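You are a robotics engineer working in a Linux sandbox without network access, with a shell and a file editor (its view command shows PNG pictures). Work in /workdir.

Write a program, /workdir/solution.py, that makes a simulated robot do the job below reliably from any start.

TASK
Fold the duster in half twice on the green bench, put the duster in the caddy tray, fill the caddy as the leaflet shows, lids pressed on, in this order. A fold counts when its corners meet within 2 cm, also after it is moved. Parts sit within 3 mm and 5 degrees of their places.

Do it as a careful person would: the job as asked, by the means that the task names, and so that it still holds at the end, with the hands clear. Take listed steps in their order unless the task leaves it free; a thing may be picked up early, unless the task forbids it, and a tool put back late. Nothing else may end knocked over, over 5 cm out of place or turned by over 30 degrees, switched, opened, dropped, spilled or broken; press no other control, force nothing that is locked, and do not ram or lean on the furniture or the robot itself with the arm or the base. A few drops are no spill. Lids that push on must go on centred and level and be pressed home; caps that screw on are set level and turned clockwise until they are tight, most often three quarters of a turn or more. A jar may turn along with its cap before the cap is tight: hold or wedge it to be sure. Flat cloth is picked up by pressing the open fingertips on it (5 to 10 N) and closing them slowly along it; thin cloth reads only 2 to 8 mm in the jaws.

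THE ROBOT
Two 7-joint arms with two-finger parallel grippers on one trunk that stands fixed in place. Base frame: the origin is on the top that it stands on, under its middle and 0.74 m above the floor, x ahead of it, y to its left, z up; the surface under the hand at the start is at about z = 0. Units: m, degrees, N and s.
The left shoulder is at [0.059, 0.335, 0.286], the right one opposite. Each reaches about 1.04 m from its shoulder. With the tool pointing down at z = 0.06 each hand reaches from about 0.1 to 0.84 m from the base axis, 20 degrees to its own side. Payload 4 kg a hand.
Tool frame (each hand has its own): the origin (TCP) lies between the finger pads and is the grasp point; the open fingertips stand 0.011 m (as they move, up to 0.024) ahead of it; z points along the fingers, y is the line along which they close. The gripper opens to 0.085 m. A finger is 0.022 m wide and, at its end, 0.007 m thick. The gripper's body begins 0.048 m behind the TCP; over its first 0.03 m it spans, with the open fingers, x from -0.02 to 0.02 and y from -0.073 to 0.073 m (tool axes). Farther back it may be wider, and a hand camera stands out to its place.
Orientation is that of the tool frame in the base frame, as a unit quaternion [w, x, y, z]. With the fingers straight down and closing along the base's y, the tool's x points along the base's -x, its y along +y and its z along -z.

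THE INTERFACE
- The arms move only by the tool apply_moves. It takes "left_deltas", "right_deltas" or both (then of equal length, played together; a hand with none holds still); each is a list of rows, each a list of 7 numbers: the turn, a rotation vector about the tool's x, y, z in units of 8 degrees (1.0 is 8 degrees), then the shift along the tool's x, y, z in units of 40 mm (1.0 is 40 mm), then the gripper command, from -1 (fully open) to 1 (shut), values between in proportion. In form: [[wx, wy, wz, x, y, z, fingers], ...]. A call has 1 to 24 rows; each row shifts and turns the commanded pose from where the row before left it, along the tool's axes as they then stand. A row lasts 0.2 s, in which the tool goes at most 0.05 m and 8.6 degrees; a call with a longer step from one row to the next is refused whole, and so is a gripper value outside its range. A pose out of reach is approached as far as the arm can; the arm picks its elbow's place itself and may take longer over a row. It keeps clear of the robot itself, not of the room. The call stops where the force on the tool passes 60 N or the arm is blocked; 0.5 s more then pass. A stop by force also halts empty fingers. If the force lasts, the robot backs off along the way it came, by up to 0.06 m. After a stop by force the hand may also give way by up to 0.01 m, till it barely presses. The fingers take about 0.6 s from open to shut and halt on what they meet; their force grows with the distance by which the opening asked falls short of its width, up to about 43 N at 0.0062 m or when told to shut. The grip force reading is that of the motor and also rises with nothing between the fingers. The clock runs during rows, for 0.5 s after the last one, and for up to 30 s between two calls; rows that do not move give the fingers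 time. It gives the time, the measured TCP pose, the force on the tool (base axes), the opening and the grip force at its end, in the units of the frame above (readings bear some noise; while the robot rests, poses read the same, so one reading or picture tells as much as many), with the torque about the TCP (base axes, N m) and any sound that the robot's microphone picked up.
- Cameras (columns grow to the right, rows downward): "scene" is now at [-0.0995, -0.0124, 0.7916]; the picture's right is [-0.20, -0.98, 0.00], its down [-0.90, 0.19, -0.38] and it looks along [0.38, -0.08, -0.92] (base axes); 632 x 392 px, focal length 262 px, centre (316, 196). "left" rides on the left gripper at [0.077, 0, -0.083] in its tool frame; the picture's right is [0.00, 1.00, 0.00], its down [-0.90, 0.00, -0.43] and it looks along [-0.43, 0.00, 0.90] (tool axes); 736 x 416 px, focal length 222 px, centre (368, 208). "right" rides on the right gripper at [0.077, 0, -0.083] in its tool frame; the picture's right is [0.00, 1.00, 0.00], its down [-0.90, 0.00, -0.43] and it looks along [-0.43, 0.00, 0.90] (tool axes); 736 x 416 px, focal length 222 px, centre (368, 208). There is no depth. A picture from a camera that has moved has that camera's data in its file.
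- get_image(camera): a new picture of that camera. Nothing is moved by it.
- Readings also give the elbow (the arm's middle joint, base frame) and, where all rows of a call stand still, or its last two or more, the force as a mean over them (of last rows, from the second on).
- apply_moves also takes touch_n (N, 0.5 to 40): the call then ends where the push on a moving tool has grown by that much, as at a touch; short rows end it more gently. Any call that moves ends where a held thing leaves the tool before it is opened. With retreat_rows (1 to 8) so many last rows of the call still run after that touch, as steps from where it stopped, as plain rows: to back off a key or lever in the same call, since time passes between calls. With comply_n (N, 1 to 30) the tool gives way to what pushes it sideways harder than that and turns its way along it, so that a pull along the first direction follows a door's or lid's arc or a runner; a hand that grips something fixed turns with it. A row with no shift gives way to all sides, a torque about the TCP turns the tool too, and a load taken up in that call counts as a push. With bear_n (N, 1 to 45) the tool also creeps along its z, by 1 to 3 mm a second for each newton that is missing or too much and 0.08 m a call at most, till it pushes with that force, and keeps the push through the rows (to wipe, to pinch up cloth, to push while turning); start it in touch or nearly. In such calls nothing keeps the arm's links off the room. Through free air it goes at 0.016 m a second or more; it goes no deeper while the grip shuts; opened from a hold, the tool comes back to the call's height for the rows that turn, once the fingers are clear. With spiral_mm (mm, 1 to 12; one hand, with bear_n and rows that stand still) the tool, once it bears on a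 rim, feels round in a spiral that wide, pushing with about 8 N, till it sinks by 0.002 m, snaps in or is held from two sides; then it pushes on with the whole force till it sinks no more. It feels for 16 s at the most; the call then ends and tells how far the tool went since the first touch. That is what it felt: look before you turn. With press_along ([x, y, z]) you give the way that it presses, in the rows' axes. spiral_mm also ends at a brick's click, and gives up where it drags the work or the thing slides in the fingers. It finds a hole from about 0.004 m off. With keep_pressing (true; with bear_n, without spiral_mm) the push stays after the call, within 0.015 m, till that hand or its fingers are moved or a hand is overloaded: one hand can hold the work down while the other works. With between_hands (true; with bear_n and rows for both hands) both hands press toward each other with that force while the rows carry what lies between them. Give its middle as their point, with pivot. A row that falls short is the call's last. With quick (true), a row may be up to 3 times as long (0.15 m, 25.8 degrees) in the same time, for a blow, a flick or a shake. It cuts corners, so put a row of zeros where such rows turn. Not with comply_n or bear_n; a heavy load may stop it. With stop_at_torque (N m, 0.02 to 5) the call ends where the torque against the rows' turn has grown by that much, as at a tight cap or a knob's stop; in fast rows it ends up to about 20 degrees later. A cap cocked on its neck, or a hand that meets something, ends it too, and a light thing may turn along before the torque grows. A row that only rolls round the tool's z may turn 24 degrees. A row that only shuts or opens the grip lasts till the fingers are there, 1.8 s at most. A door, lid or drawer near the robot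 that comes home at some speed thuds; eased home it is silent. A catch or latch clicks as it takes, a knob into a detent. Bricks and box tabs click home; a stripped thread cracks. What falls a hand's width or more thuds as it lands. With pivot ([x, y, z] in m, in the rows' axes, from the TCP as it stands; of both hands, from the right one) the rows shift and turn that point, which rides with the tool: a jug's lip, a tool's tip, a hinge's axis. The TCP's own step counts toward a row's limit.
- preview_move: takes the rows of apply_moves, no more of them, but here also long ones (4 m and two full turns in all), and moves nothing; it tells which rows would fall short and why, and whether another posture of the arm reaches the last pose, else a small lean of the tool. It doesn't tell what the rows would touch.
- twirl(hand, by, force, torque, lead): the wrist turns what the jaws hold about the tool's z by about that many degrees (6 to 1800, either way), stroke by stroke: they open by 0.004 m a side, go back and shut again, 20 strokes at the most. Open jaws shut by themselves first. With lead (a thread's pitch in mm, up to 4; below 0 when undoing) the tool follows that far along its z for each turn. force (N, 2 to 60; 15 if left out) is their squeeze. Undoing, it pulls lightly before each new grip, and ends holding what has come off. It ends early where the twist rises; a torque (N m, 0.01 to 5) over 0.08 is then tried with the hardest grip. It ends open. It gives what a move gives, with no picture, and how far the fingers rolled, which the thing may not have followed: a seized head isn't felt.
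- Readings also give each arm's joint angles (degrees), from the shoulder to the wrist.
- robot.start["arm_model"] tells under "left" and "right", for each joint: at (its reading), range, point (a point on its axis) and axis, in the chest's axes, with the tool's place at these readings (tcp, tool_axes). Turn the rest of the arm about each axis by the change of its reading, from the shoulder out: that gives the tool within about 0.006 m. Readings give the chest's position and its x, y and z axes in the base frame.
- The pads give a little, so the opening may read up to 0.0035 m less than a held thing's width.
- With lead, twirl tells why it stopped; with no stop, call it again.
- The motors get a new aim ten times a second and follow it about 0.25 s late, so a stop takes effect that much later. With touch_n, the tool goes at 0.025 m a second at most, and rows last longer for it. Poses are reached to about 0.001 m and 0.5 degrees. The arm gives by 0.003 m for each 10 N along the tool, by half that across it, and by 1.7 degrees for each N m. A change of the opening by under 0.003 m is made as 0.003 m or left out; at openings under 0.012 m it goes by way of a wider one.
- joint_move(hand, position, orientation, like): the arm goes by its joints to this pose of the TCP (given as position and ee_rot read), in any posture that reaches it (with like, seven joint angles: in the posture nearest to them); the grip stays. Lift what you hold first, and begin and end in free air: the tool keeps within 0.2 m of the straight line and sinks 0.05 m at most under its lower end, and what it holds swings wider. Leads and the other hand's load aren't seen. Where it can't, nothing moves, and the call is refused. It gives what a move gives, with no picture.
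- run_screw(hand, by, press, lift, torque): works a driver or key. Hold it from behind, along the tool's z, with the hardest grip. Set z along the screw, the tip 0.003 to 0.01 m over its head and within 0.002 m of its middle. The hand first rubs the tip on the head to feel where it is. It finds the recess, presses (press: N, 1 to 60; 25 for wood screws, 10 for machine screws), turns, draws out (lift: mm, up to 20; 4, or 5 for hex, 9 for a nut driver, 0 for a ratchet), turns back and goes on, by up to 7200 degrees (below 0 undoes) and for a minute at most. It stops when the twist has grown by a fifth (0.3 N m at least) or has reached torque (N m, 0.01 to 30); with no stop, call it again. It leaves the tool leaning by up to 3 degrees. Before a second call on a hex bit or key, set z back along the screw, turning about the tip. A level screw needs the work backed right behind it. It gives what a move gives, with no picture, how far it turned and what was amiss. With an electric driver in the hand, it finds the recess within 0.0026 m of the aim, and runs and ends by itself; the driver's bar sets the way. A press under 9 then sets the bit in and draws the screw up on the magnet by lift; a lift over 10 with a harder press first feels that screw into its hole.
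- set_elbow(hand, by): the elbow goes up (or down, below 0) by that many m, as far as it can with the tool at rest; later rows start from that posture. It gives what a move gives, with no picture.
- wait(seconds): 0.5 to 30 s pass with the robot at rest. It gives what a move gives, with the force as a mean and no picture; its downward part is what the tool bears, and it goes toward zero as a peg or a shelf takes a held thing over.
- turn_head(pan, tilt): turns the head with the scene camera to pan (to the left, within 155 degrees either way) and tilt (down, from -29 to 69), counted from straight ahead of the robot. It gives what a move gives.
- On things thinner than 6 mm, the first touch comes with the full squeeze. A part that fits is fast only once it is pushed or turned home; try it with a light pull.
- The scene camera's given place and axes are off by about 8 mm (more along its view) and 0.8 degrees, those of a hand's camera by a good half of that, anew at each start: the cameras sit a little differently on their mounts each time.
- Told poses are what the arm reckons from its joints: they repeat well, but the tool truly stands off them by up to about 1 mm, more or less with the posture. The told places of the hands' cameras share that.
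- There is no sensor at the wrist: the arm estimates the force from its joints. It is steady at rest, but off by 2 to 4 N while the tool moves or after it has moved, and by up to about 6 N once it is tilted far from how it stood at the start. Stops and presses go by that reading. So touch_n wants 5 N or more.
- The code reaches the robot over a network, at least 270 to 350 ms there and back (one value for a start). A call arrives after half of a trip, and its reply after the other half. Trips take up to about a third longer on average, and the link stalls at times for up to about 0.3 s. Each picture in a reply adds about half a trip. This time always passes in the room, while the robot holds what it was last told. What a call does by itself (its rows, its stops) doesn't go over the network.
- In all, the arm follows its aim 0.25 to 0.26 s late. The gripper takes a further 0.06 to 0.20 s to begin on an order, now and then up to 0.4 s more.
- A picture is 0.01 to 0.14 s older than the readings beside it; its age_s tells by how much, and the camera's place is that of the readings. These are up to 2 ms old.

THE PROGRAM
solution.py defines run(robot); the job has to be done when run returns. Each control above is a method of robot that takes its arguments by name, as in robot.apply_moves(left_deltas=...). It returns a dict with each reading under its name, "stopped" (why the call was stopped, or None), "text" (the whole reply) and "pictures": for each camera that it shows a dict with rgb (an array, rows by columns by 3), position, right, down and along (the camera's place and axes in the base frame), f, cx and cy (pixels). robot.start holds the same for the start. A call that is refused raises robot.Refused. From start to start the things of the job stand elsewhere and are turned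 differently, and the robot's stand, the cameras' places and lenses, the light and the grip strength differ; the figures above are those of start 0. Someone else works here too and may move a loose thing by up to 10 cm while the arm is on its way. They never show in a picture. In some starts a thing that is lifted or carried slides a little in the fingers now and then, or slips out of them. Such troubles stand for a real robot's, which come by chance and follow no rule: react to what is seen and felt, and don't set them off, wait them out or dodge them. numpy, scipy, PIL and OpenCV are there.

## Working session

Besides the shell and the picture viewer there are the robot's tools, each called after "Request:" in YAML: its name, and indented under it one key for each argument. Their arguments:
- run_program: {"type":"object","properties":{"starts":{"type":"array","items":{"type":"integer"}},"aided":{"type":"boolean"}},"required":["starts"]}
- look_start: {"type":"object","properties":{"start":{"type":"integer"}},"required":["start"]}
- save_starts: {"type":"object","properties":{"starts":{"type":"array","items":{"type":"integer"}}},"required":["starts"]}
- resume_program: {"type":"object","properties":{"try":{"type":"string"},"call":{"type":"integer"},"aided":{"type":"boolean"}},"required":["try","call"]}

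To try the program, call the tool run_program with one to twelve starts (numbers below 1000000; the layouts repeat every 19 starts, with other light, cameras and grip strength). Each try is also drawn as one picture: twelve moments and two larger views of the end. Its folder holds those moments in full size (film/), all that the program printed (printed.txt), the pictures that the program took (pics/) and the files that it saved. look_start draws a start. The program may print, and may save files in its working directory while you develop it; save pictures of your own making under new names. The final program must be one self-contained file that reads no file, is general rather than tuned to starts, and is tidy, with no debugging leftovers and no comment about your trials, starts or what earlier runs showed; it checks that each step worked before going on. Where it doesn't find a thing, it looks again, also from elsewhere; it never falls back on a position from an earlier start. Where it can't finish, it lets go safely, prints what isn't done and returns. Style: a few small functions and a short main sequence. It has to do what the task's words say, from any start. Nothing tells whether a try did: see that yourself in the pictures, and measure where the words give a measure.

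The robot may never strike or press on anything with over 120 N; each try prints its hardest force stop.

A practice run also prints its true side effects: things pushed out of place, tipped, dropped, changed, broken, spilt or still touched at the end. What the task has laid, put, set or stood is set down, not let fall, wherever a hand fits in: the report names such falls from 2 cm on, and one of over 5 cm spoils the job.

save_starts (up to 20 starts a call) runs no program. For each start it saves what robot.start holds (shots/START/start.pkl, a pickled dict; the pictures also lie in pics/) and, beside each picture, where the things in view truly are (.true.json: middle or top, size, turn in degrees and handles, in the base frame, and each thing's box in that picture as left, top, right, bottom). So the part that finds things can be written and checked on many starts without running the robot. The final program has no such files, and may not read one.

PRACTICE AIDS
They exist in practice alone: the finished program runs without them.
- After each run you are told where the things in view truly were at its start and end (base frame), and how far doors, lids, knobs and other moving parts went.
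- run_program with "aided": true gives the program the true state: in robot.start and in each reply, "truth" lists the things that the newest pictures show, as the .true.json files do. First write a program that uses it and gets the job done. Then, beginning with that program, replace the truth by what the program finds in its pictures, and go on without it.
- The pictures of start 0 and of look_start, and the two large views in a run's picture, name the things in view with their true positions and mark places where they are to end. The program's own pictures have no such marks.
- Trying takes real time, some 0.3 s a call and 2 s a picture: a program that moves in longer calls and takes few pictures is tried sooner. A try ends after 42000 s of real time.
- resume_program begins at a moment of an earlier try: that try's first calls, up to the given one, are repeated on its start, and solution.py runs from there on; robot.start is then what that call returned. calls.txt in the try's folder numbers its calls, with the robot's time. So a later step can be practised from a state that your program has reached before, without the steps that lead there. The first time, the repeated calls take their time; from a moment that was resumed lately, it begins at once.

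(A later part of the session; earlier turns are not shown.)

View /workdir/v/a.png

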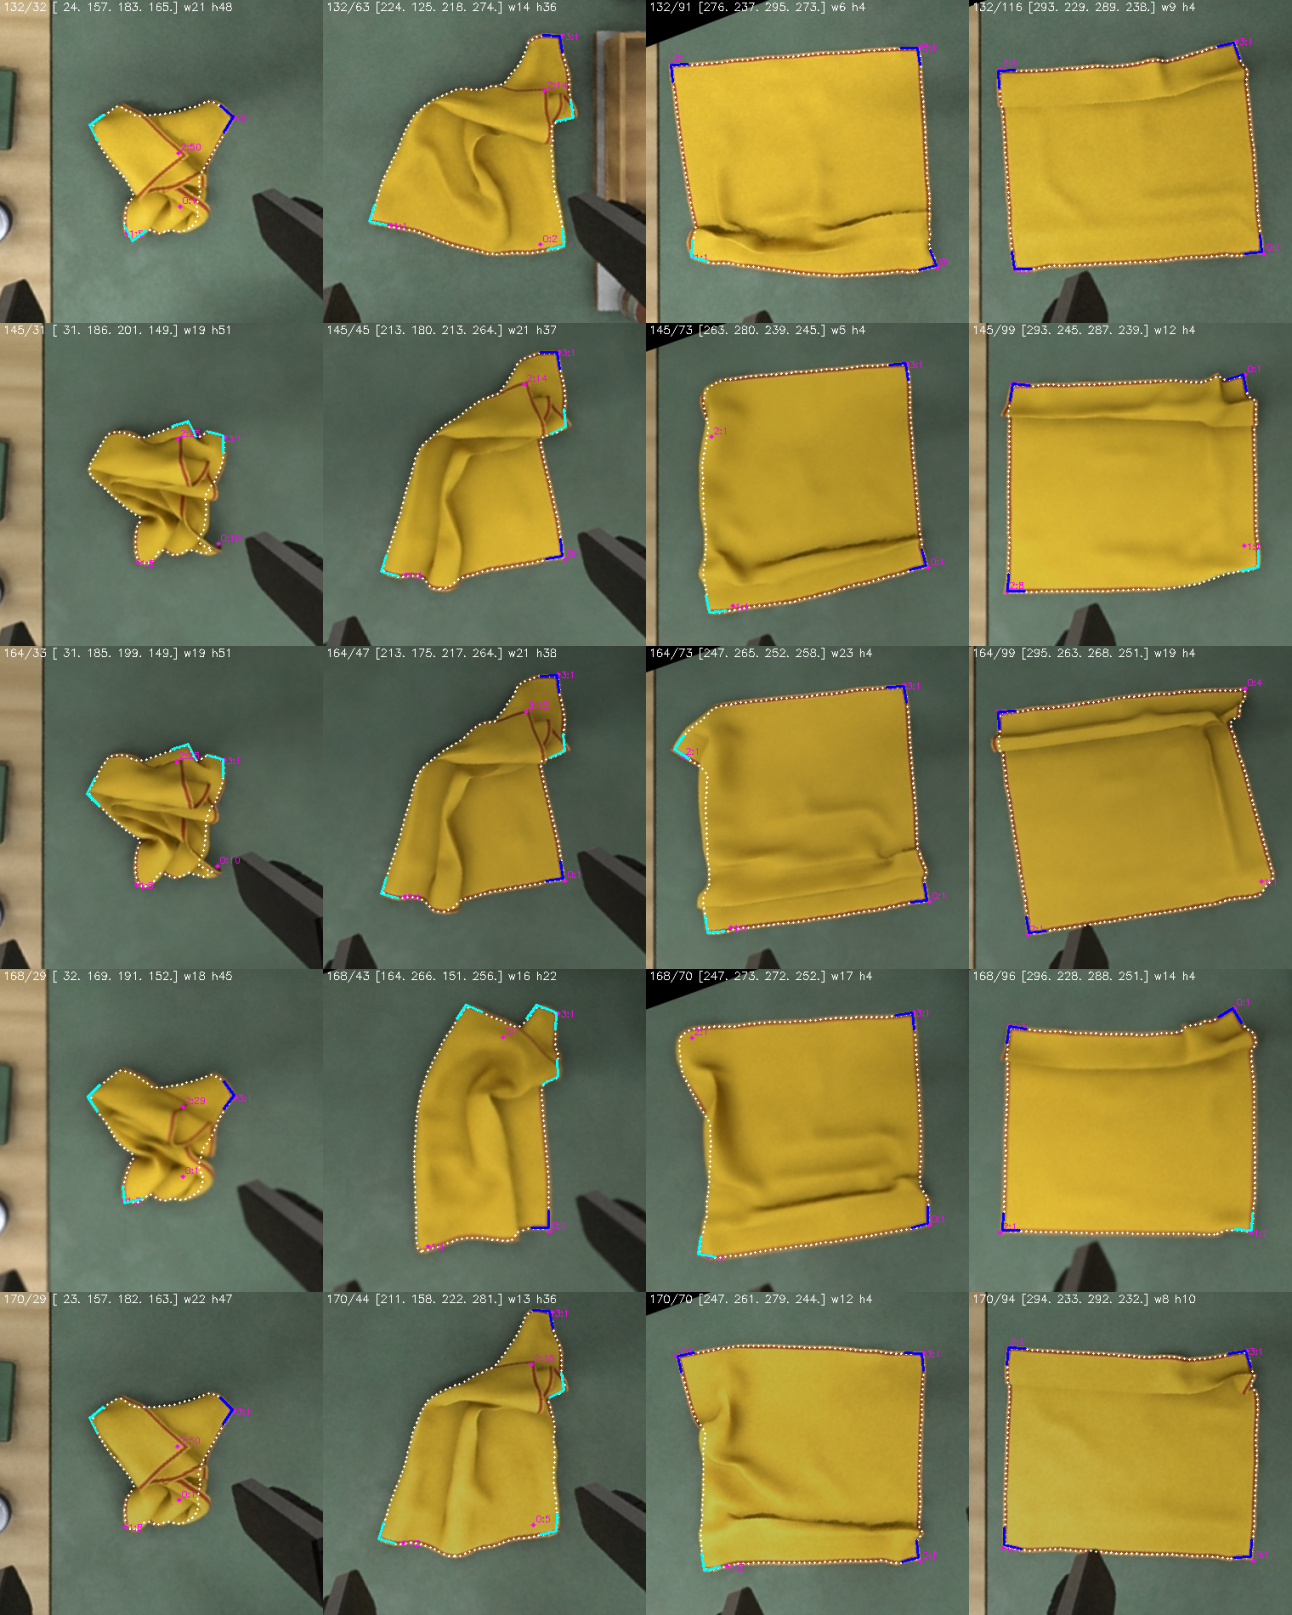

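```bash
cd /workdir && cat dev/t_top.py | head -40; cat > dev/t_cache.py <<'E'
# t_cache.py RUN... : caches top views of recorded runs in v/cache_RUN.pkl
import sys,pickle; sys.path.insert(0,'/workdir/dev')
from views import *
for run in sys.argv[1:]:
    out={}
    for key,P,d in views(run):
        if not d: continue
        try: V=TopView(P,centre(P,d))
        except Trouble: continue
        D=dict(V.__dict__)
        for k in('flat_hem','any_hem','light'): D[k]=D[k].astype(np.float16)
        out[key]=(D,np.array(d['own_corners']),d['lies_open'])
    pickle.dump(out,open(f'/workdir/v/cache_{run}.pkl','wb')); print(run,len(out))
E
cat > dev/cached.py <<'E'
import sys,pickle; sys.path.insert(0,'/workdir/dev')
from views import *
def cached(*runs):
    for run in runs:
        for key,(D,C,o) in pickle.load(open(f'/workdir/v/cache_{run}.pkl','rb')).items():
            V=TopView.__new__(TopView); V.__dict__.update({k:(v.astype(np.float32) if getattr(v,'dtype',0)==np.float16 else v) for k,v in D.items()})
            yield run+':'+key.replace('/',':'),V,C,o
E
df -h /workdir | tail -1; (time python3 dev/t_cache.py 033 030 & python3 dev/t_cache.py 031 032 029; wait) 2>&1 | tail
```

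```text
import sys; sys.path.insert(0,'/workdir/dev')
from rec import *
ns=load_src(); globals().update({k:v for k,v in ns.items() if k[:2]!='__'})
def show(V,pics,truth=None,half=.19,scale=1,text=''):
    st=np.arange(half,-half,-.001/scale); g=np.stack(np.meshgrid(st,st,[0],indexing='ij'),-1)[:,:,0]+level(V.middle,V.origin[2])
    im=np.mean([sample(bgr(p),p.project(g)) for p in pics],0).astype(np.uint8); px=lambda P:(half-(np.array(P)-V.middle)[...,[1,0]])*1000*scale
    dots(im,px(V.outline[::6]),(255,255,255))
    if truth is not None:
        for k,q in enumerate(px(truth)): dots(im,q,(255,0,255),r=2); cv2.putText(im,f'{k}:{truth[k][2]*1000:.0f}',tuple((q+[3,-3+8*(k%2)]).astype(int)),0,.35,(255,0,255),1)
    for c in V.corners:
        for s in c.sides: cv2.line(im,tuple(px(c.point).astype(int)),tuple(px(c.point+.02*s).astype(int)),(255,0,0) if c.hemmed else (255,255,0),2)
    cv2.putText(im,f'{text} {(V.size*1000).round()} w{V.waviness*1000:.0f} h{V.hem_depth()*1000:.0f}',(3,12),0,.42,(255,255,255),1); return im
def grid(ims,n):
    ims=ims+[ims[0]*0]*(-len(ims)%n); return np.vstack([np.hstack(ims[i:i+n]) for i in range(0,len(ims),n)])
if __name__=='__main__':
    out=[]
    for run in sorted(glob.glob('runs/013_start*'))+sorted(glob.glob('runs/012_start[0125]')):
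        r=Rec(ns,run); I=[i for i,x in enumerate(r.shots) if x['cam']=='left' and x['meta']['position'][2]>.3 and x['meta']['position'][1]>.2]
        if not I: continue
        r.pic(I[0])
        for i in I[-1:] if '013' in run else I:
            p=r.pic(i); d=[t for t in r.shots[i]['truth'] if t['name']=='duster'][0]; V=TopView([p],d['centre']); out.append(show(V,[p],d['own_corners'],text=run[5:]))
            print(run[5:],[((np.array(c.info[0])*100).astype(int).tolist(),round(c.info[1]),round(1000*norm(c.point-d['own_corners']).min())) for c in V.free_corners()])
    cv2.imwrite('v/a.png',grid(out[:20],5))
/dev/vda        252G  3.5G   78G   5% /
  File "/workdir/dev/views.py", line 9, in opened
    r=Rec(ns,run); L=open(run+'/log.txt').read(); v=np.array(eval(re.search(r'calibrate left (\[.*?\])',L)[1]))/1000
                                                                  ~~~~~~~~~~~~~~~~~~~~~~~~~~~~~~~~~~~~~~~~^^^
TypeError: 'NoneType' object is not subscriptable
033 124
030 222

real	0m35.176s
user	0m32.827s
sys	0m3.671s
```

```bash
cd /workdir && sed -i 's/^        r,L=opened(run)$/        if "calibrate left" not in open(run+"\/log.txt").read(): continue\n        r,L=opened(run)/' dev/views.py && (python3 dev/t_cache.py 031 029 & python3 dev/t_cache.py 032; wait) 2>&1 | tail -4
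cat > dev/t_hemc.py <<'E'
from cached import *
rows=[]
for key,V,C,o in cached('029','030','031','032','033'):
    if V.area<.6*SIDE**2: continue
    for c in V.corners:
        along, depth = np.meshgrid(np.arange(0.005, 0.02, 0.002), np.arange(0.001, 0.006, 0.001))
        f=lambda im:[V.at(im, c.point + along[..., None] * a + depth[..., None] * b).max(axis=0).mean() for a, b in (c.sides, c.sides[::-1])]
        d=norm((C-c.point)[:,:2]); k=d.argmin()
        rows.append((key,k,d[k]*1000,C[k,2]*1000,c.hemmed,f(V.flat_hem),f(V.any_hem)))
T=[r for r in rows if r[2]<7]; F=[r for r in rows if r[2]>=7]
print(len(T),len(F),'hemmed',sum(r[4] for r in T),sum(r[4] for r in F))
for r in T:
    if not r[4]: print('FN',r[0],r[1],round(r[2]),round(r[3]),np.round(r[5],2),np.round(r[6],2))
for r in F: print('F ',r[0],r[1],round(r[2]),round(r[3]),r[4],np.round(r[5],2),np.round(r[6],2))
E
cd dev && python3 t_hemc.py | cut -c1-90
```

```text
032 64
031 0
029 188
371 125 hemmed 339 0
FN 029:56:337 2 2 1 [0.49 0.25] [0.51 0.37]
FN 030:60:406 0 4 1 [0.35 0.18] [0.39 0.43]
FN 030:61:117 2 2 1 [0.15 0.24] [0.29 0.26]
FN 030:61:117 3 4 5 [0.29 0.2 ] [0.3  0.25]
FN 030:62:288 2 4 22 [0.19 0.23] [0.41 0.35]
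FN 030:62:317 2 5 23 [0.21 0.21] [0.4  0.32]
FN 030:62:350 0 3 1 [0.47 0.29] [0.5  0.45]
FN 030:62:350 1 0 1 [0.09 0.36] [0.51 0.41]
FN 030:62:378 1 1 1 [0.11 0.35] [0.48 0.4 ]
FN 030:62:407 1 1 1 [0.16 0.34] [0.5  0.41]
FN 030:64:504 3 3 1 [0.13 0.3 ] [0.35 0.32]
FN 030:75:157 1 4 15 [0.19 0.56] [0.34 0.59]
FN 030:75:364 1 4 16 [0.38 0.22] [0.39 0.28]
FN 030:75:392 1 3 16 [0.36 0.23] [0.39 0.29]
FN 032:107:200 3 4 2 [0.02 0.23] [0.38 0.44]
FN 032:111:105 3 1 12 [0.21 0.52] [0.36 0.54]
FN 032:111:148 3 1 9 [0.3  0.46] [0.39 0.55]
FN 032:113:162 2 1 1 [0.34 0.2 ] [0.4  0.37]
FN 032:92:105 3 2 1 [0.19 0.37] [0.4 0.4]
FN 033:132:91 1 1 1 [0.24 0.1 ] [0.28 0.42]
FN 033:145:149 1 2 1 [0.3  0.18] [0.43 0.33]
FN 033:149:126 0 3 1 [0.16 0.33] [0.22 0.34]
FN 033:149:150 0 1 1 [0.3  0.06] [0.3  0.06]
FN 033:151:139 0 4 1 [0.33 0.08] [0.33 0.08]
FN 033:151:187 3 4 1 [0.22 0.19] [0.24 0.32]
FN 033:164:147 2 2 1 [0.22 0.29] [0.23 0.4 ]
FN 033:164:197 2 1 1 [0.1  0.21] [0.11 0.41]
FN 033:164:315 3 0 1 [0.41 0.27] [0.44 0.37]
FN 033:168:96 1 2 1 [0.31 0.13] [0.31 0.14]
FN 033:168:145 1 2 1 [0.3  0.18] [0.3  0.18]
FN 033:168:145 2 2 1 [0.19 0.3 ] [0.22 0.33]
FN 033:168:193 2 2 1 [0.15 0.29] [0.15 0.29]
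F  029:38:70 0 36 1 False [0.44 0.04] [0.44 0.04]
F  029:38:70 1 42 1 False [-0.06  0.32] [-0.04  0.4 ]
F  029:39:72 0 32 1 False [0.56 0.04] [0.56 0.04]
F  029:39:72 1 41 1 False [-0.03  0.47] [-0.01  0.52]
F  029:44:69 0 11 1 False [0.34 0.13] [0.34 0.13]
F  029:44:69 1 43 1 False [0.02 0.13] [0.04 0.51]
F  029:45:71 0 41 1 False [0.47 0.06] [0.47 0.06]
F  029:46:69 0 35 2 False [0.43 0.07] [0.43 0.07]
F  029:46:69 1 41 1 False [0.04 0.25] [0.07 0.42]
F  029:46:229 2 27 1 False [0.06 0.33] [0.06 0.33]
F  029:46:229 3 85 1 False [0.04 0.13] [0.08 0.44]
F  029:46:244 2 30 5 False [0.04 0.1 ] [0.09 0.29]
F  029:46:259 3 84 1 False [0.07 0.37] [0.09 0.41]
F  029:46:274 3 48 1 False [0.07 0.31] [0.07 0.31]
F  029:47:72 0 35 2 False [0.34 0.07] [0.34 0.07]
F  029:48:69 1 42 1 False [-0.03  0.24] [0.03 0.44]
F  029:49:70 0 28 6 False [0.41 0.06] [0.41 0.06]
F  029:49:70 1 43 1 False [0.03 0.35] [0.05 0.4 ]
F  029:51:72 1 43 1 False [0.02 0.17] [0.04 0.5 ]
F  029:54:59 2 27 1 False [0.02 0.52] [0.04 0.59]
F  029:54:59 1 25 1 False [ 0.47 -0.04] [0.51 0.04]
F  029:54:74 2 29 1 False [0.03 0.53] [0.04 0.6 ]
F  029:54:74 1 38 1 False [0.37 0.07] [0.37 0.07]
F  029:54:100 0 42 1 False [0.32 0.04] [0.48 0.08]
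F  029:54:100 1 43 1 False [0.03 0.06] [0.05 0.15]
F  029:54:123 2 19 1 False [0.02 0.01] [0.58 0.07]
F  029:54:147 0 42 1 False [0.46 0.05] [0.46 0.06]
F  029:54:147 1 26 1 False [0.05 0.09] [0.06 0.5 ]
F  029:56:104 0 44 1 False [0.39 0.07] [0.39 0.07]
F  029:56:104 1 49 2 False [-0.   -0.04] [0.01 0.04]
F  029:56:127 2 40 2 False [0.29 0.  ] [0.51 0.03]
F  029:56:127 1 29 1 False [ 0.24 -0.03] [0.26 0.03]
F  029:56:142 3 32 2 False [0.02 0.2 ] [0.03 0.42]
F  029:56:142 2 41 2 False [0.3  0.01] [0.47 0.03]
F  029:56:157 3 42 2 False [0.03 0.33] [0.05 0.37]
F  029:56:157 2 43 2 False [0.41 0.03] [0.45 0.04]
F  029:56:181 0 41 2 False [0.38 0.07] [0.38 0.07]
F  029:56:181 1 42 2 False [-0.03 -0.04] [0.02 0.03]
F  029:56:312 3 40 3 False [0.03 0.39] [0.08 0.39]
F  029:56:312 0 13 1 False [0.23 0.03] [0.4  0.06]
F  029:56:337 1 35 1 False [0.08 0.  ] [0.44 0.04]
F  029:56:351 1 40 1 False [ 0.21 -0.03] [0.45 0.09]
F  029:56:366 1 35 1 False [ 0.25 -0.01] [0.44 0.06]
F  030:59:79 1 47 1 False [0.18 0.26] [0.18 0.26]
F  030:60:88 3 21 1 False [-0.05  0.38] [0.06 0.58]
F  030:60:88 2 81 7 False [0.34 0.06] [0.36 0.06]
F  030:60:145 3 43 1 False [ 0.22 -0.01] [0.26 0.3 ]
F  030:60:349 2 38 5 False [0.11 0.  ] [0.36 0.05]
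F  030:60:379 0 15 1 False [0.1  0.36] [0.14 0.51]
F  030:60:467 0 12 1 False [0.12 0.21] [0.19 0.52]
F  030:61:67 2 41 5 False [0.25 0.02] [0.29 0.03]
F  030:61:117 0 45 1 False [-0.02  0.3 ] [0.04 0.32]
F  030:62:288 1 12 1 False [0.4  0.02] [0.51 0.05]
F  030:62:317 1 11 1 False [ 0.42 -0.01] [0.52 0.03]
F  030:64:476 1 128 1 False [0.17 0.3 ] [0.17 0.3 ]
F  030:65:77 0 14 1 False [0.29 0.02] [0.35 0.03]
F  030:65:392 3 17 1 False [-0.04  0.35] [0.05 0.51]
F  030:73:120 3 56 3 False [-0.02  0.45] [0.03 0.51]
F  030:75:128 0 75 9 False [ 0.33 -0.01] [0.44 0.07]
F  030:75:157 0 77 9 False [ 0.35 -0.01] [0.45 0.07]
F  030:75:190 3 42 1 False [0.15 0.38] [0.17 0.43]
F  030:75:337 0 12 1 False [0.43 0.12] [0.43 0.12]
F  032:107:111 2 62 1 False [ 0.18 -0.07] [ 0.22 -0.01]
F  032:107:140 1 22 13 False [0.37 0.03] [0.37 0.03]
F  032:107:140 2 28 2 False [-0.09  0.01] [-0.03  0.39]
F  032:107:170 1 27 8 False [ 0.29 -0.02] [0.36 0.02]
F  032:107:170 2 29 1 False [-0.1   0.29] [-0.02  0.42]
F  032:107:200 1 26 9 False [ 0.09 -0.05] [0.37 0.01]
F  032:107:200 3 44 2 False [ 0.07 -0.01] [0.41 0.05]
F  032:107:200 2 27 1 False [-0.13  0.19] [-0.04  0.42]
F  032:111:148 1 42 1 False [0.34 0.03] [0.47 0.07]
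F  032:111:148 0 27 1 False [0.02 0.27] [0.05 0.46]
F  032:111:148 2 45 1 False [0.03 0.28] [0.05 0.4 ]
F  032:111:163 1 44 1 False [0.39 0.05] [0.39 0.05]
F  032:111:163 0 15 1 False [0.05 0.21] [0.08 0.44]
F  032:111:163 2 44 1 False [0.03 0.28] [0.05 0.45]
F  032:111:178 1 44 1 False [0.4  0.07] [0.4  0.07]
F  032:111:178 0 29 2 False [0.05 0.24] [0.07 0.44]
F  032:111:178 2 44 1 False [0.03 0.27] [0.04 0.43]
F  032:113:104 3 38 1 False [0.01 0.27] [0.05 0.36]
F  032:113:104 2 22 1 False [-0.02  0.04] [0.04 0.45]
F  032:69:123 3 33 2 False [0.35 0.03] [0.39 0.17]
F  033:132:279 0 48 6 False [-0.02  0.43] [0.04 0.47]
F  033:132:279 3 85 3 False [0.28 0.01] [0.28 0.02]
F  033:145:73 1 29 1 False [0.35 0.02] [0.38 0.03]
F  033:145:99 1 31 1 False [0.36 0.04] [0.36 0.04]
F  033:145:125 2 30 1 False [0.37 0.05] [0.37 0.05]
F  033:145:149 0 46 1 False [-0.01 -0.01] [0.45 0.02]
F  033:145:173 2 29 1 False [0.37 0.05] [0.37 0.05]
F  033:145:197 1 9 1 False [-0.01  0.21] [0.03 0.43]
F  033:149:76 0 14 1 False [0.04 0.29] [0.07 0.31]
F  033:149:102 1 84 4 False [0.03 0.02] [0.07 0.37]
F  033:149:126 3 27 1 False [0.04 0.31] [0.06 0.4 ]
F  033:149:150 1 29 2 False [0.04 0.21] [0.05 0.35]
F  033:149:165 1 30 1 False [0.04 0.22] [0.05 0.36]
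F  033:151:90 1 52 3 False [ 0.26 -0.  ] [0.34 0.03]
F  033:151:139 1 39 11 False [0.12 0.23] [0.14 0.34]
F  033:151:163 3 15 1 False [0.03 0.28] [0.05 0.37]
F  033:151:163 2 45 1 False [0.03 0.02] [0.37 0.06]
F  033:151:187 0 55 1 False [0.36 0.1 ] [0.36 0.1 ]
F  033:151:187 1 41 4 False [0.06 0.02] [0.07 0.31]
F  033:164:73 2 13 1 False [ 0.4  -0.01] [0.44 0.06]
F  033:164:73 1 28 1 False [0.35 0.02] [0.41 0.04]
F  033:164:123 1 30 1 False [0.41 0.05] [0.41 0.05]
F  033:164:123 2 14 1 False [ 0.02 -0.03] [0.05 0.41]
F  033:164:147 3 43 1 False [0.19 0.01] [0.37 0.02]
F  033:164:171 2 11 1 False [0.02 0.03] [0.04 0.38]
F  033:164:223 2 66 1 False [0.39 0.06] [0.39 0.06]
F  033:164:247 1 20 4 False [0.03 0.37] [0.04 0.45]
F  033:164:247 0 29 1 False [0.34 0.01] [0.47 0.05]
F  033:164:267 1 20 3 False [0.04 0.38] [0.06 0.43]
F  033:164:267 0 28 1 False [0.18 0.01] [0.42 0.05]
F  033:164:291 3 52 2 False [-0.03  0.25] [0.03 0.34]
F  033:164:315 1 53 3 False [0.07 0.  ] [0.15 0.37]
F  033:168:70 1 11 1 False [0.16 0.04] [0.19 0.05]
F  033:168:120 1 13 1 False [0.28 0.06] [0.28 0.06]
F  033:168:120 2 15 1 False [0.04 0.07] [0.06 0.29]
F  033:168:169 1 12 1 False [0.32 0.08] [0.32 0.08]
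F  033:168:169 2 26 9 False [0.03 0.15] [0.04 0.3 ]
F  033:168:193 0 45 1 False [0.03 0.16] [0.05 0.39]
F  033:168:217 1 32 11 False [0.31 0.08] [0.31 0.08]
F  033:168:217 2 45 2 False [0.03 0.11] [0.08 0.34]
F  033:170:70 1 28 2 False [ 0.34 -0.06] [0.38 0.02]
F  033:183:72 2 11 1 False [-0.01  0.42] [0.04 0.46]
F  033:183:72 1 31 1 False [0.37 0.02] [0.39 0.07]
```

```bash
cd /workdir && python3 dev/t_cz.py 033 168:1:96,145,70,120 149:0:150 151:0:139 164:2:197 164:1:99,123 145:1:99,125,197
```

```text
(no output)
```

View /workdir/v/a.png

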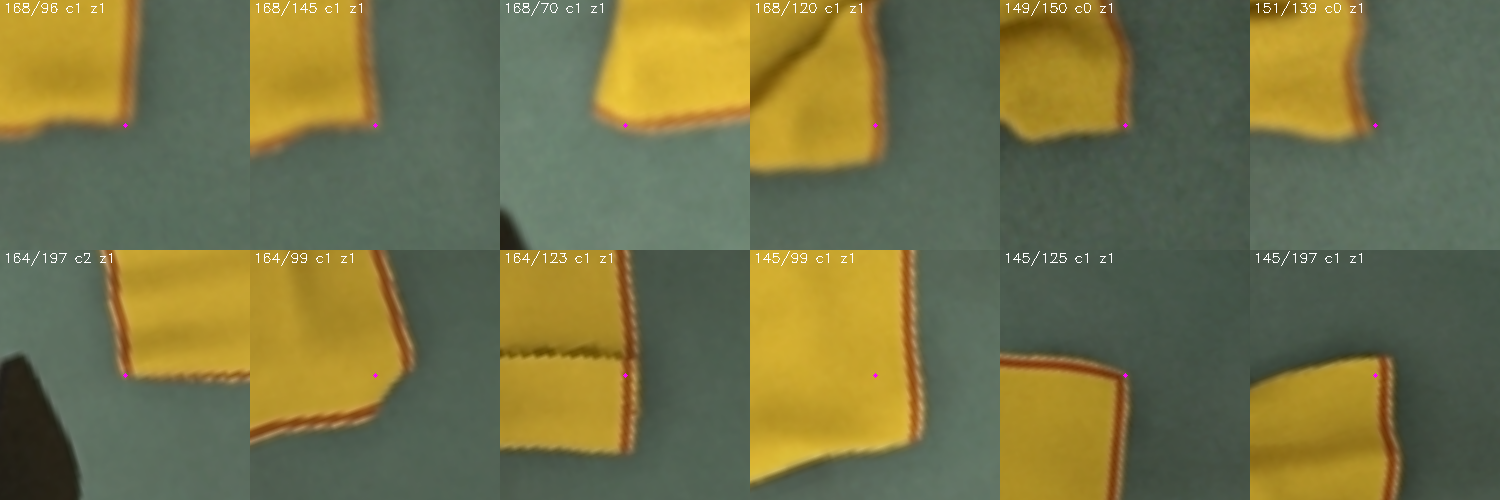

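```bash
cd /workdir && cp src/85_cloth.py dev/old_85_v10.py && cp src/80_cloth_see.py dev/old_80_v10.py && python3 - <<'E'
import sys; sys.path.insert(0,'dev')
from ed import sub
sub('80_cloth',
'''        """Its sides, first the one that runs more nearly in this direction."""
        return self.sides[np.argsort(-self.sides @ direction)]''',
'''        """Its sides, first the hem that runs more nearly in this direction."""
        return self.sides[np.argsort(-self.sides @ direction)] if self.hemmed else self.sides''',
'''        corners = []
        for i in np.flatnonzero((bend''','''        corners, (image, least, share) = [], (self.any_hem, 0.2, 0.5) if self.area > 0.6 * SIDE ** 2 else (self.flat_hem, 0.22, 0.65)
        for i in np.flatnonzero((bend''',
'self.at(self.flat_hem, corner.point','self.at(image, corner.point',
'max(0.22, 0.65 * max(hem))','max(least, share * max(hem))',
'''        """The ends of the line for the first fold, if one half of the duster lies flat; else None."""
        halves = [(self.quad[edge], unit(self.quad[other] - self.quad[edge])) for edge, other in (([2, 3], [1, 0]), ([1, 0], [2, 3]))]
        for edge, sides in sorted(halves, key=lambda half: np.abs(half[1] @ unit(half[0][1] - half[0][0])).max()):
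            if self.flat_from(edge, sides):
                return edge + SIDE / 2 * sides
        return None
''','''        """The ends of the line for the first fold, if the far half of the duster lies flat; else None."""
        edge, sides = self.quad[2:], unit(self.quad[[1, 0]] - self.quad[2:])
        return edge + SIDE / 2 * sides if self.flat_from(edge, sides) else None
''',
'''    def middle_line(self):''','''    @cached_property
    def middle_line(self):''')
sub('85_cloth',
'''            if (ends := view.middle_line()) is not None and sum(corner.hemmed for corner in view.corners) >= 4 * fussy:
                return fold_once(rig, view, ends)''','''            if view.middle_line is not None and sum(corner.hemmed for corner in view.corners) >= 4 * fussy:
                return fold_once(rig, view)''',
'''def fold_once(rig, view, ends):''','''def fold_once(rig, view):''',
'''    end = np.minimum(beside(rig, 0.425, 0.4), (1, 0.243, 0))
''','''    ends, end = view.middle_line, np.minimum(beside(rig, 0.425, 0.4), (1, 0.243, 0))
''',
'''    area = stuck = 0
    for attempt in range(30):''','''    area = stuck = flat = 0
    for _ in range(30):''',
'''            middle = view.middle
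            stuck =''','''            middle, flat = view.middle, flat + (view.middle_line is not None)
            stuck =''',
'fussy=attempt % 10 < 7','fussy=flat % 5 != 4')
E
cat > dev/t_next.py <<'E'
# t_next.py RUN... : what the policy would do at each recorded view
from cached import *
last=None
for key,V,C,o in cached(*sys.argv[1:]):
    s=key.split(':')[1]
    if s!=last: print(); print(s,end=' '); last=s
    h=sum(c.hemmed for c in V.corners)
    if V.layers: a=f'L{V.layers}'
    elif V.middle_line is not None and h>=4: a='F'
    else:
        p=edge_pairs(V,True); a='d'
        if p:
            l,r=p[0]; line=l.point-r.point; w=np.cross(line,l.sides_by(-line)[1])[2]
            a=('S' if l.hemmed and r.hemmed else 's')+f'{norm(line)*100:.0f}'+('+' if w>0 else '-')+f'@{bearing(line):.0f}'
        if V.middle_line is not None: a='f'+a
    print(key.split(':')[2]+':'+a,end=' ')
E
cd dev && python3 t_next.py 033
```

```text
130 31:d 46:S17-@103 71:F 95:L2 128:L4 147:d 
132 32:d 47:d 63:s21-@82 91:F 116:S29-@94 140:s30-@54 165:d 180:d 195:d 220:d 236:d 251:d 279:s17-@86 
145 31:d 45:s20-@96 73:S24+@6 99:S24-@-1 125:fs26+@86 149:s27-@80 173:fs28+@86 197:s27-@94 221:L2 254:L4 273:d 289:d 305:d 
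149 31:d 46:d 61:d 76:s22-@75 102:fs28+@112 126:S29-@104 150:fs22-@11 165:fS28+@-7 189:L2 222:L4 241:d 
151 32:d 47:d 62:s13-@85 90:S29+@89 115:s27-@92 139:fs24+@7 163:s27-@86 187:fS29+@98 213:L2 246:L4 265:d 
164 33:d 47:s20-@96 73:S25+@6 99:S26-@8 123:fs19-@3 147:s28-@88 171:s23+@101 197:s25-@9 223:s26+@72 247:S28-@94 267:s27-@99 291:s26+@106 315:S29-@99 
168 29:d 43:s14-@100 70:S25+@4 96:s25-@89 120:fS29+@104 145:S26-@5 169:fs23+@8 193:s18-@115 217:fs20+@-2 241:s30-@42 266:d 290:d 305:s17-@99 
170 29:d 44:s19-@93 70:S29+@91 94:S29-@87 118:d 133:d 157:d 172:d 197:S23+@34 213:d 228:d 262:d 278:d 
183 30:d 45:s20-@96 72:S24+@2 98:S29-@103 122:L2 163:d 178:d 211:d 226:d 254:S24+@5 281:S29-@101 305:L2 346:d 
77 33:d 47:S17-@85 72:F 103:L2 136:L4 157:d 
80 30:d 44:S18-@110 69:F 93:L2 126:L4 145:d 
81 33:d 53:S19-@101 79:F 103:L2 136:L4 155:L4 
```

```bash
cd /workdir && sed -i 's/>12:/>13:/' dev/exp16.py && dev/build.sh dev/notes.py dev/exp16.py && cat dev/dry.sh && timeout 500 dev/dry.sh "12 16" "18 1" 2>&1 | tail -12 | cut -c1-200
```

```text
DUPLICATES ['advance', 'fill_caddy', 'run']
#!/bin/bash
cd /workdir; (python3 dev/t_dry.py ${1:-0 1 3 4 5 2} > /tmp/a.txt 2>&1 & python3 dev/t_dry.py ${2:-6 7 8 9 10 11} > /tmp/b.txt 2>&1; wait; cat /tmp/a.txt /tmp/b.txt | grep -vE "HERE|frame [0-9]|TRY" | cut -c1-700)
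12 [ 0.42 -0.21] | hang H[40] 46s | near S-[40,40] 50s | far S+[40,40] 47s | f1far 45s | f1 42s | r2 S-[40,40] 47s | f2 61s | r4 s9-[40,40] 74s | h4 H[40] 42s | stow 43s | tray H[40] 39s | kite s11-[4
16 [ 0.42 -0.11] | hang H[40] 36s | near S-[40,40] 46s | far S+[40,40] 50s | f1far S-[40,40] 47s | f1 43s | r2 S-[40,40] 50s | f2 61s | r4 na na s9-[40,40] 64s | h4 H[40] 42s | stow 38s | tray H[40] 3
18 [ 0.42 -0.16] | hang H[40] 36s | near S-[40,40] 46s | far S+[40,40] 46s | f1far 45s | f1 42s | r2 S-[40,40] 47s | f2 61s | r4 na na s9-[40,40] 72s | h4 H[40] 42s | stow 35s | tray H[40] 39s | kite 
1 [ 0.36 -0.16] | hang H[40] 36s | near S-[40,40] 48s | far S+[40,40] 47s | f1far 47s | f1 47s | r2 S-[40,40] 57s | f2 65s | r4 s8-[40,40] 64s | h4 H[40] 42s | stow 36s | tray H[40] 57s | kite s11-[40
```

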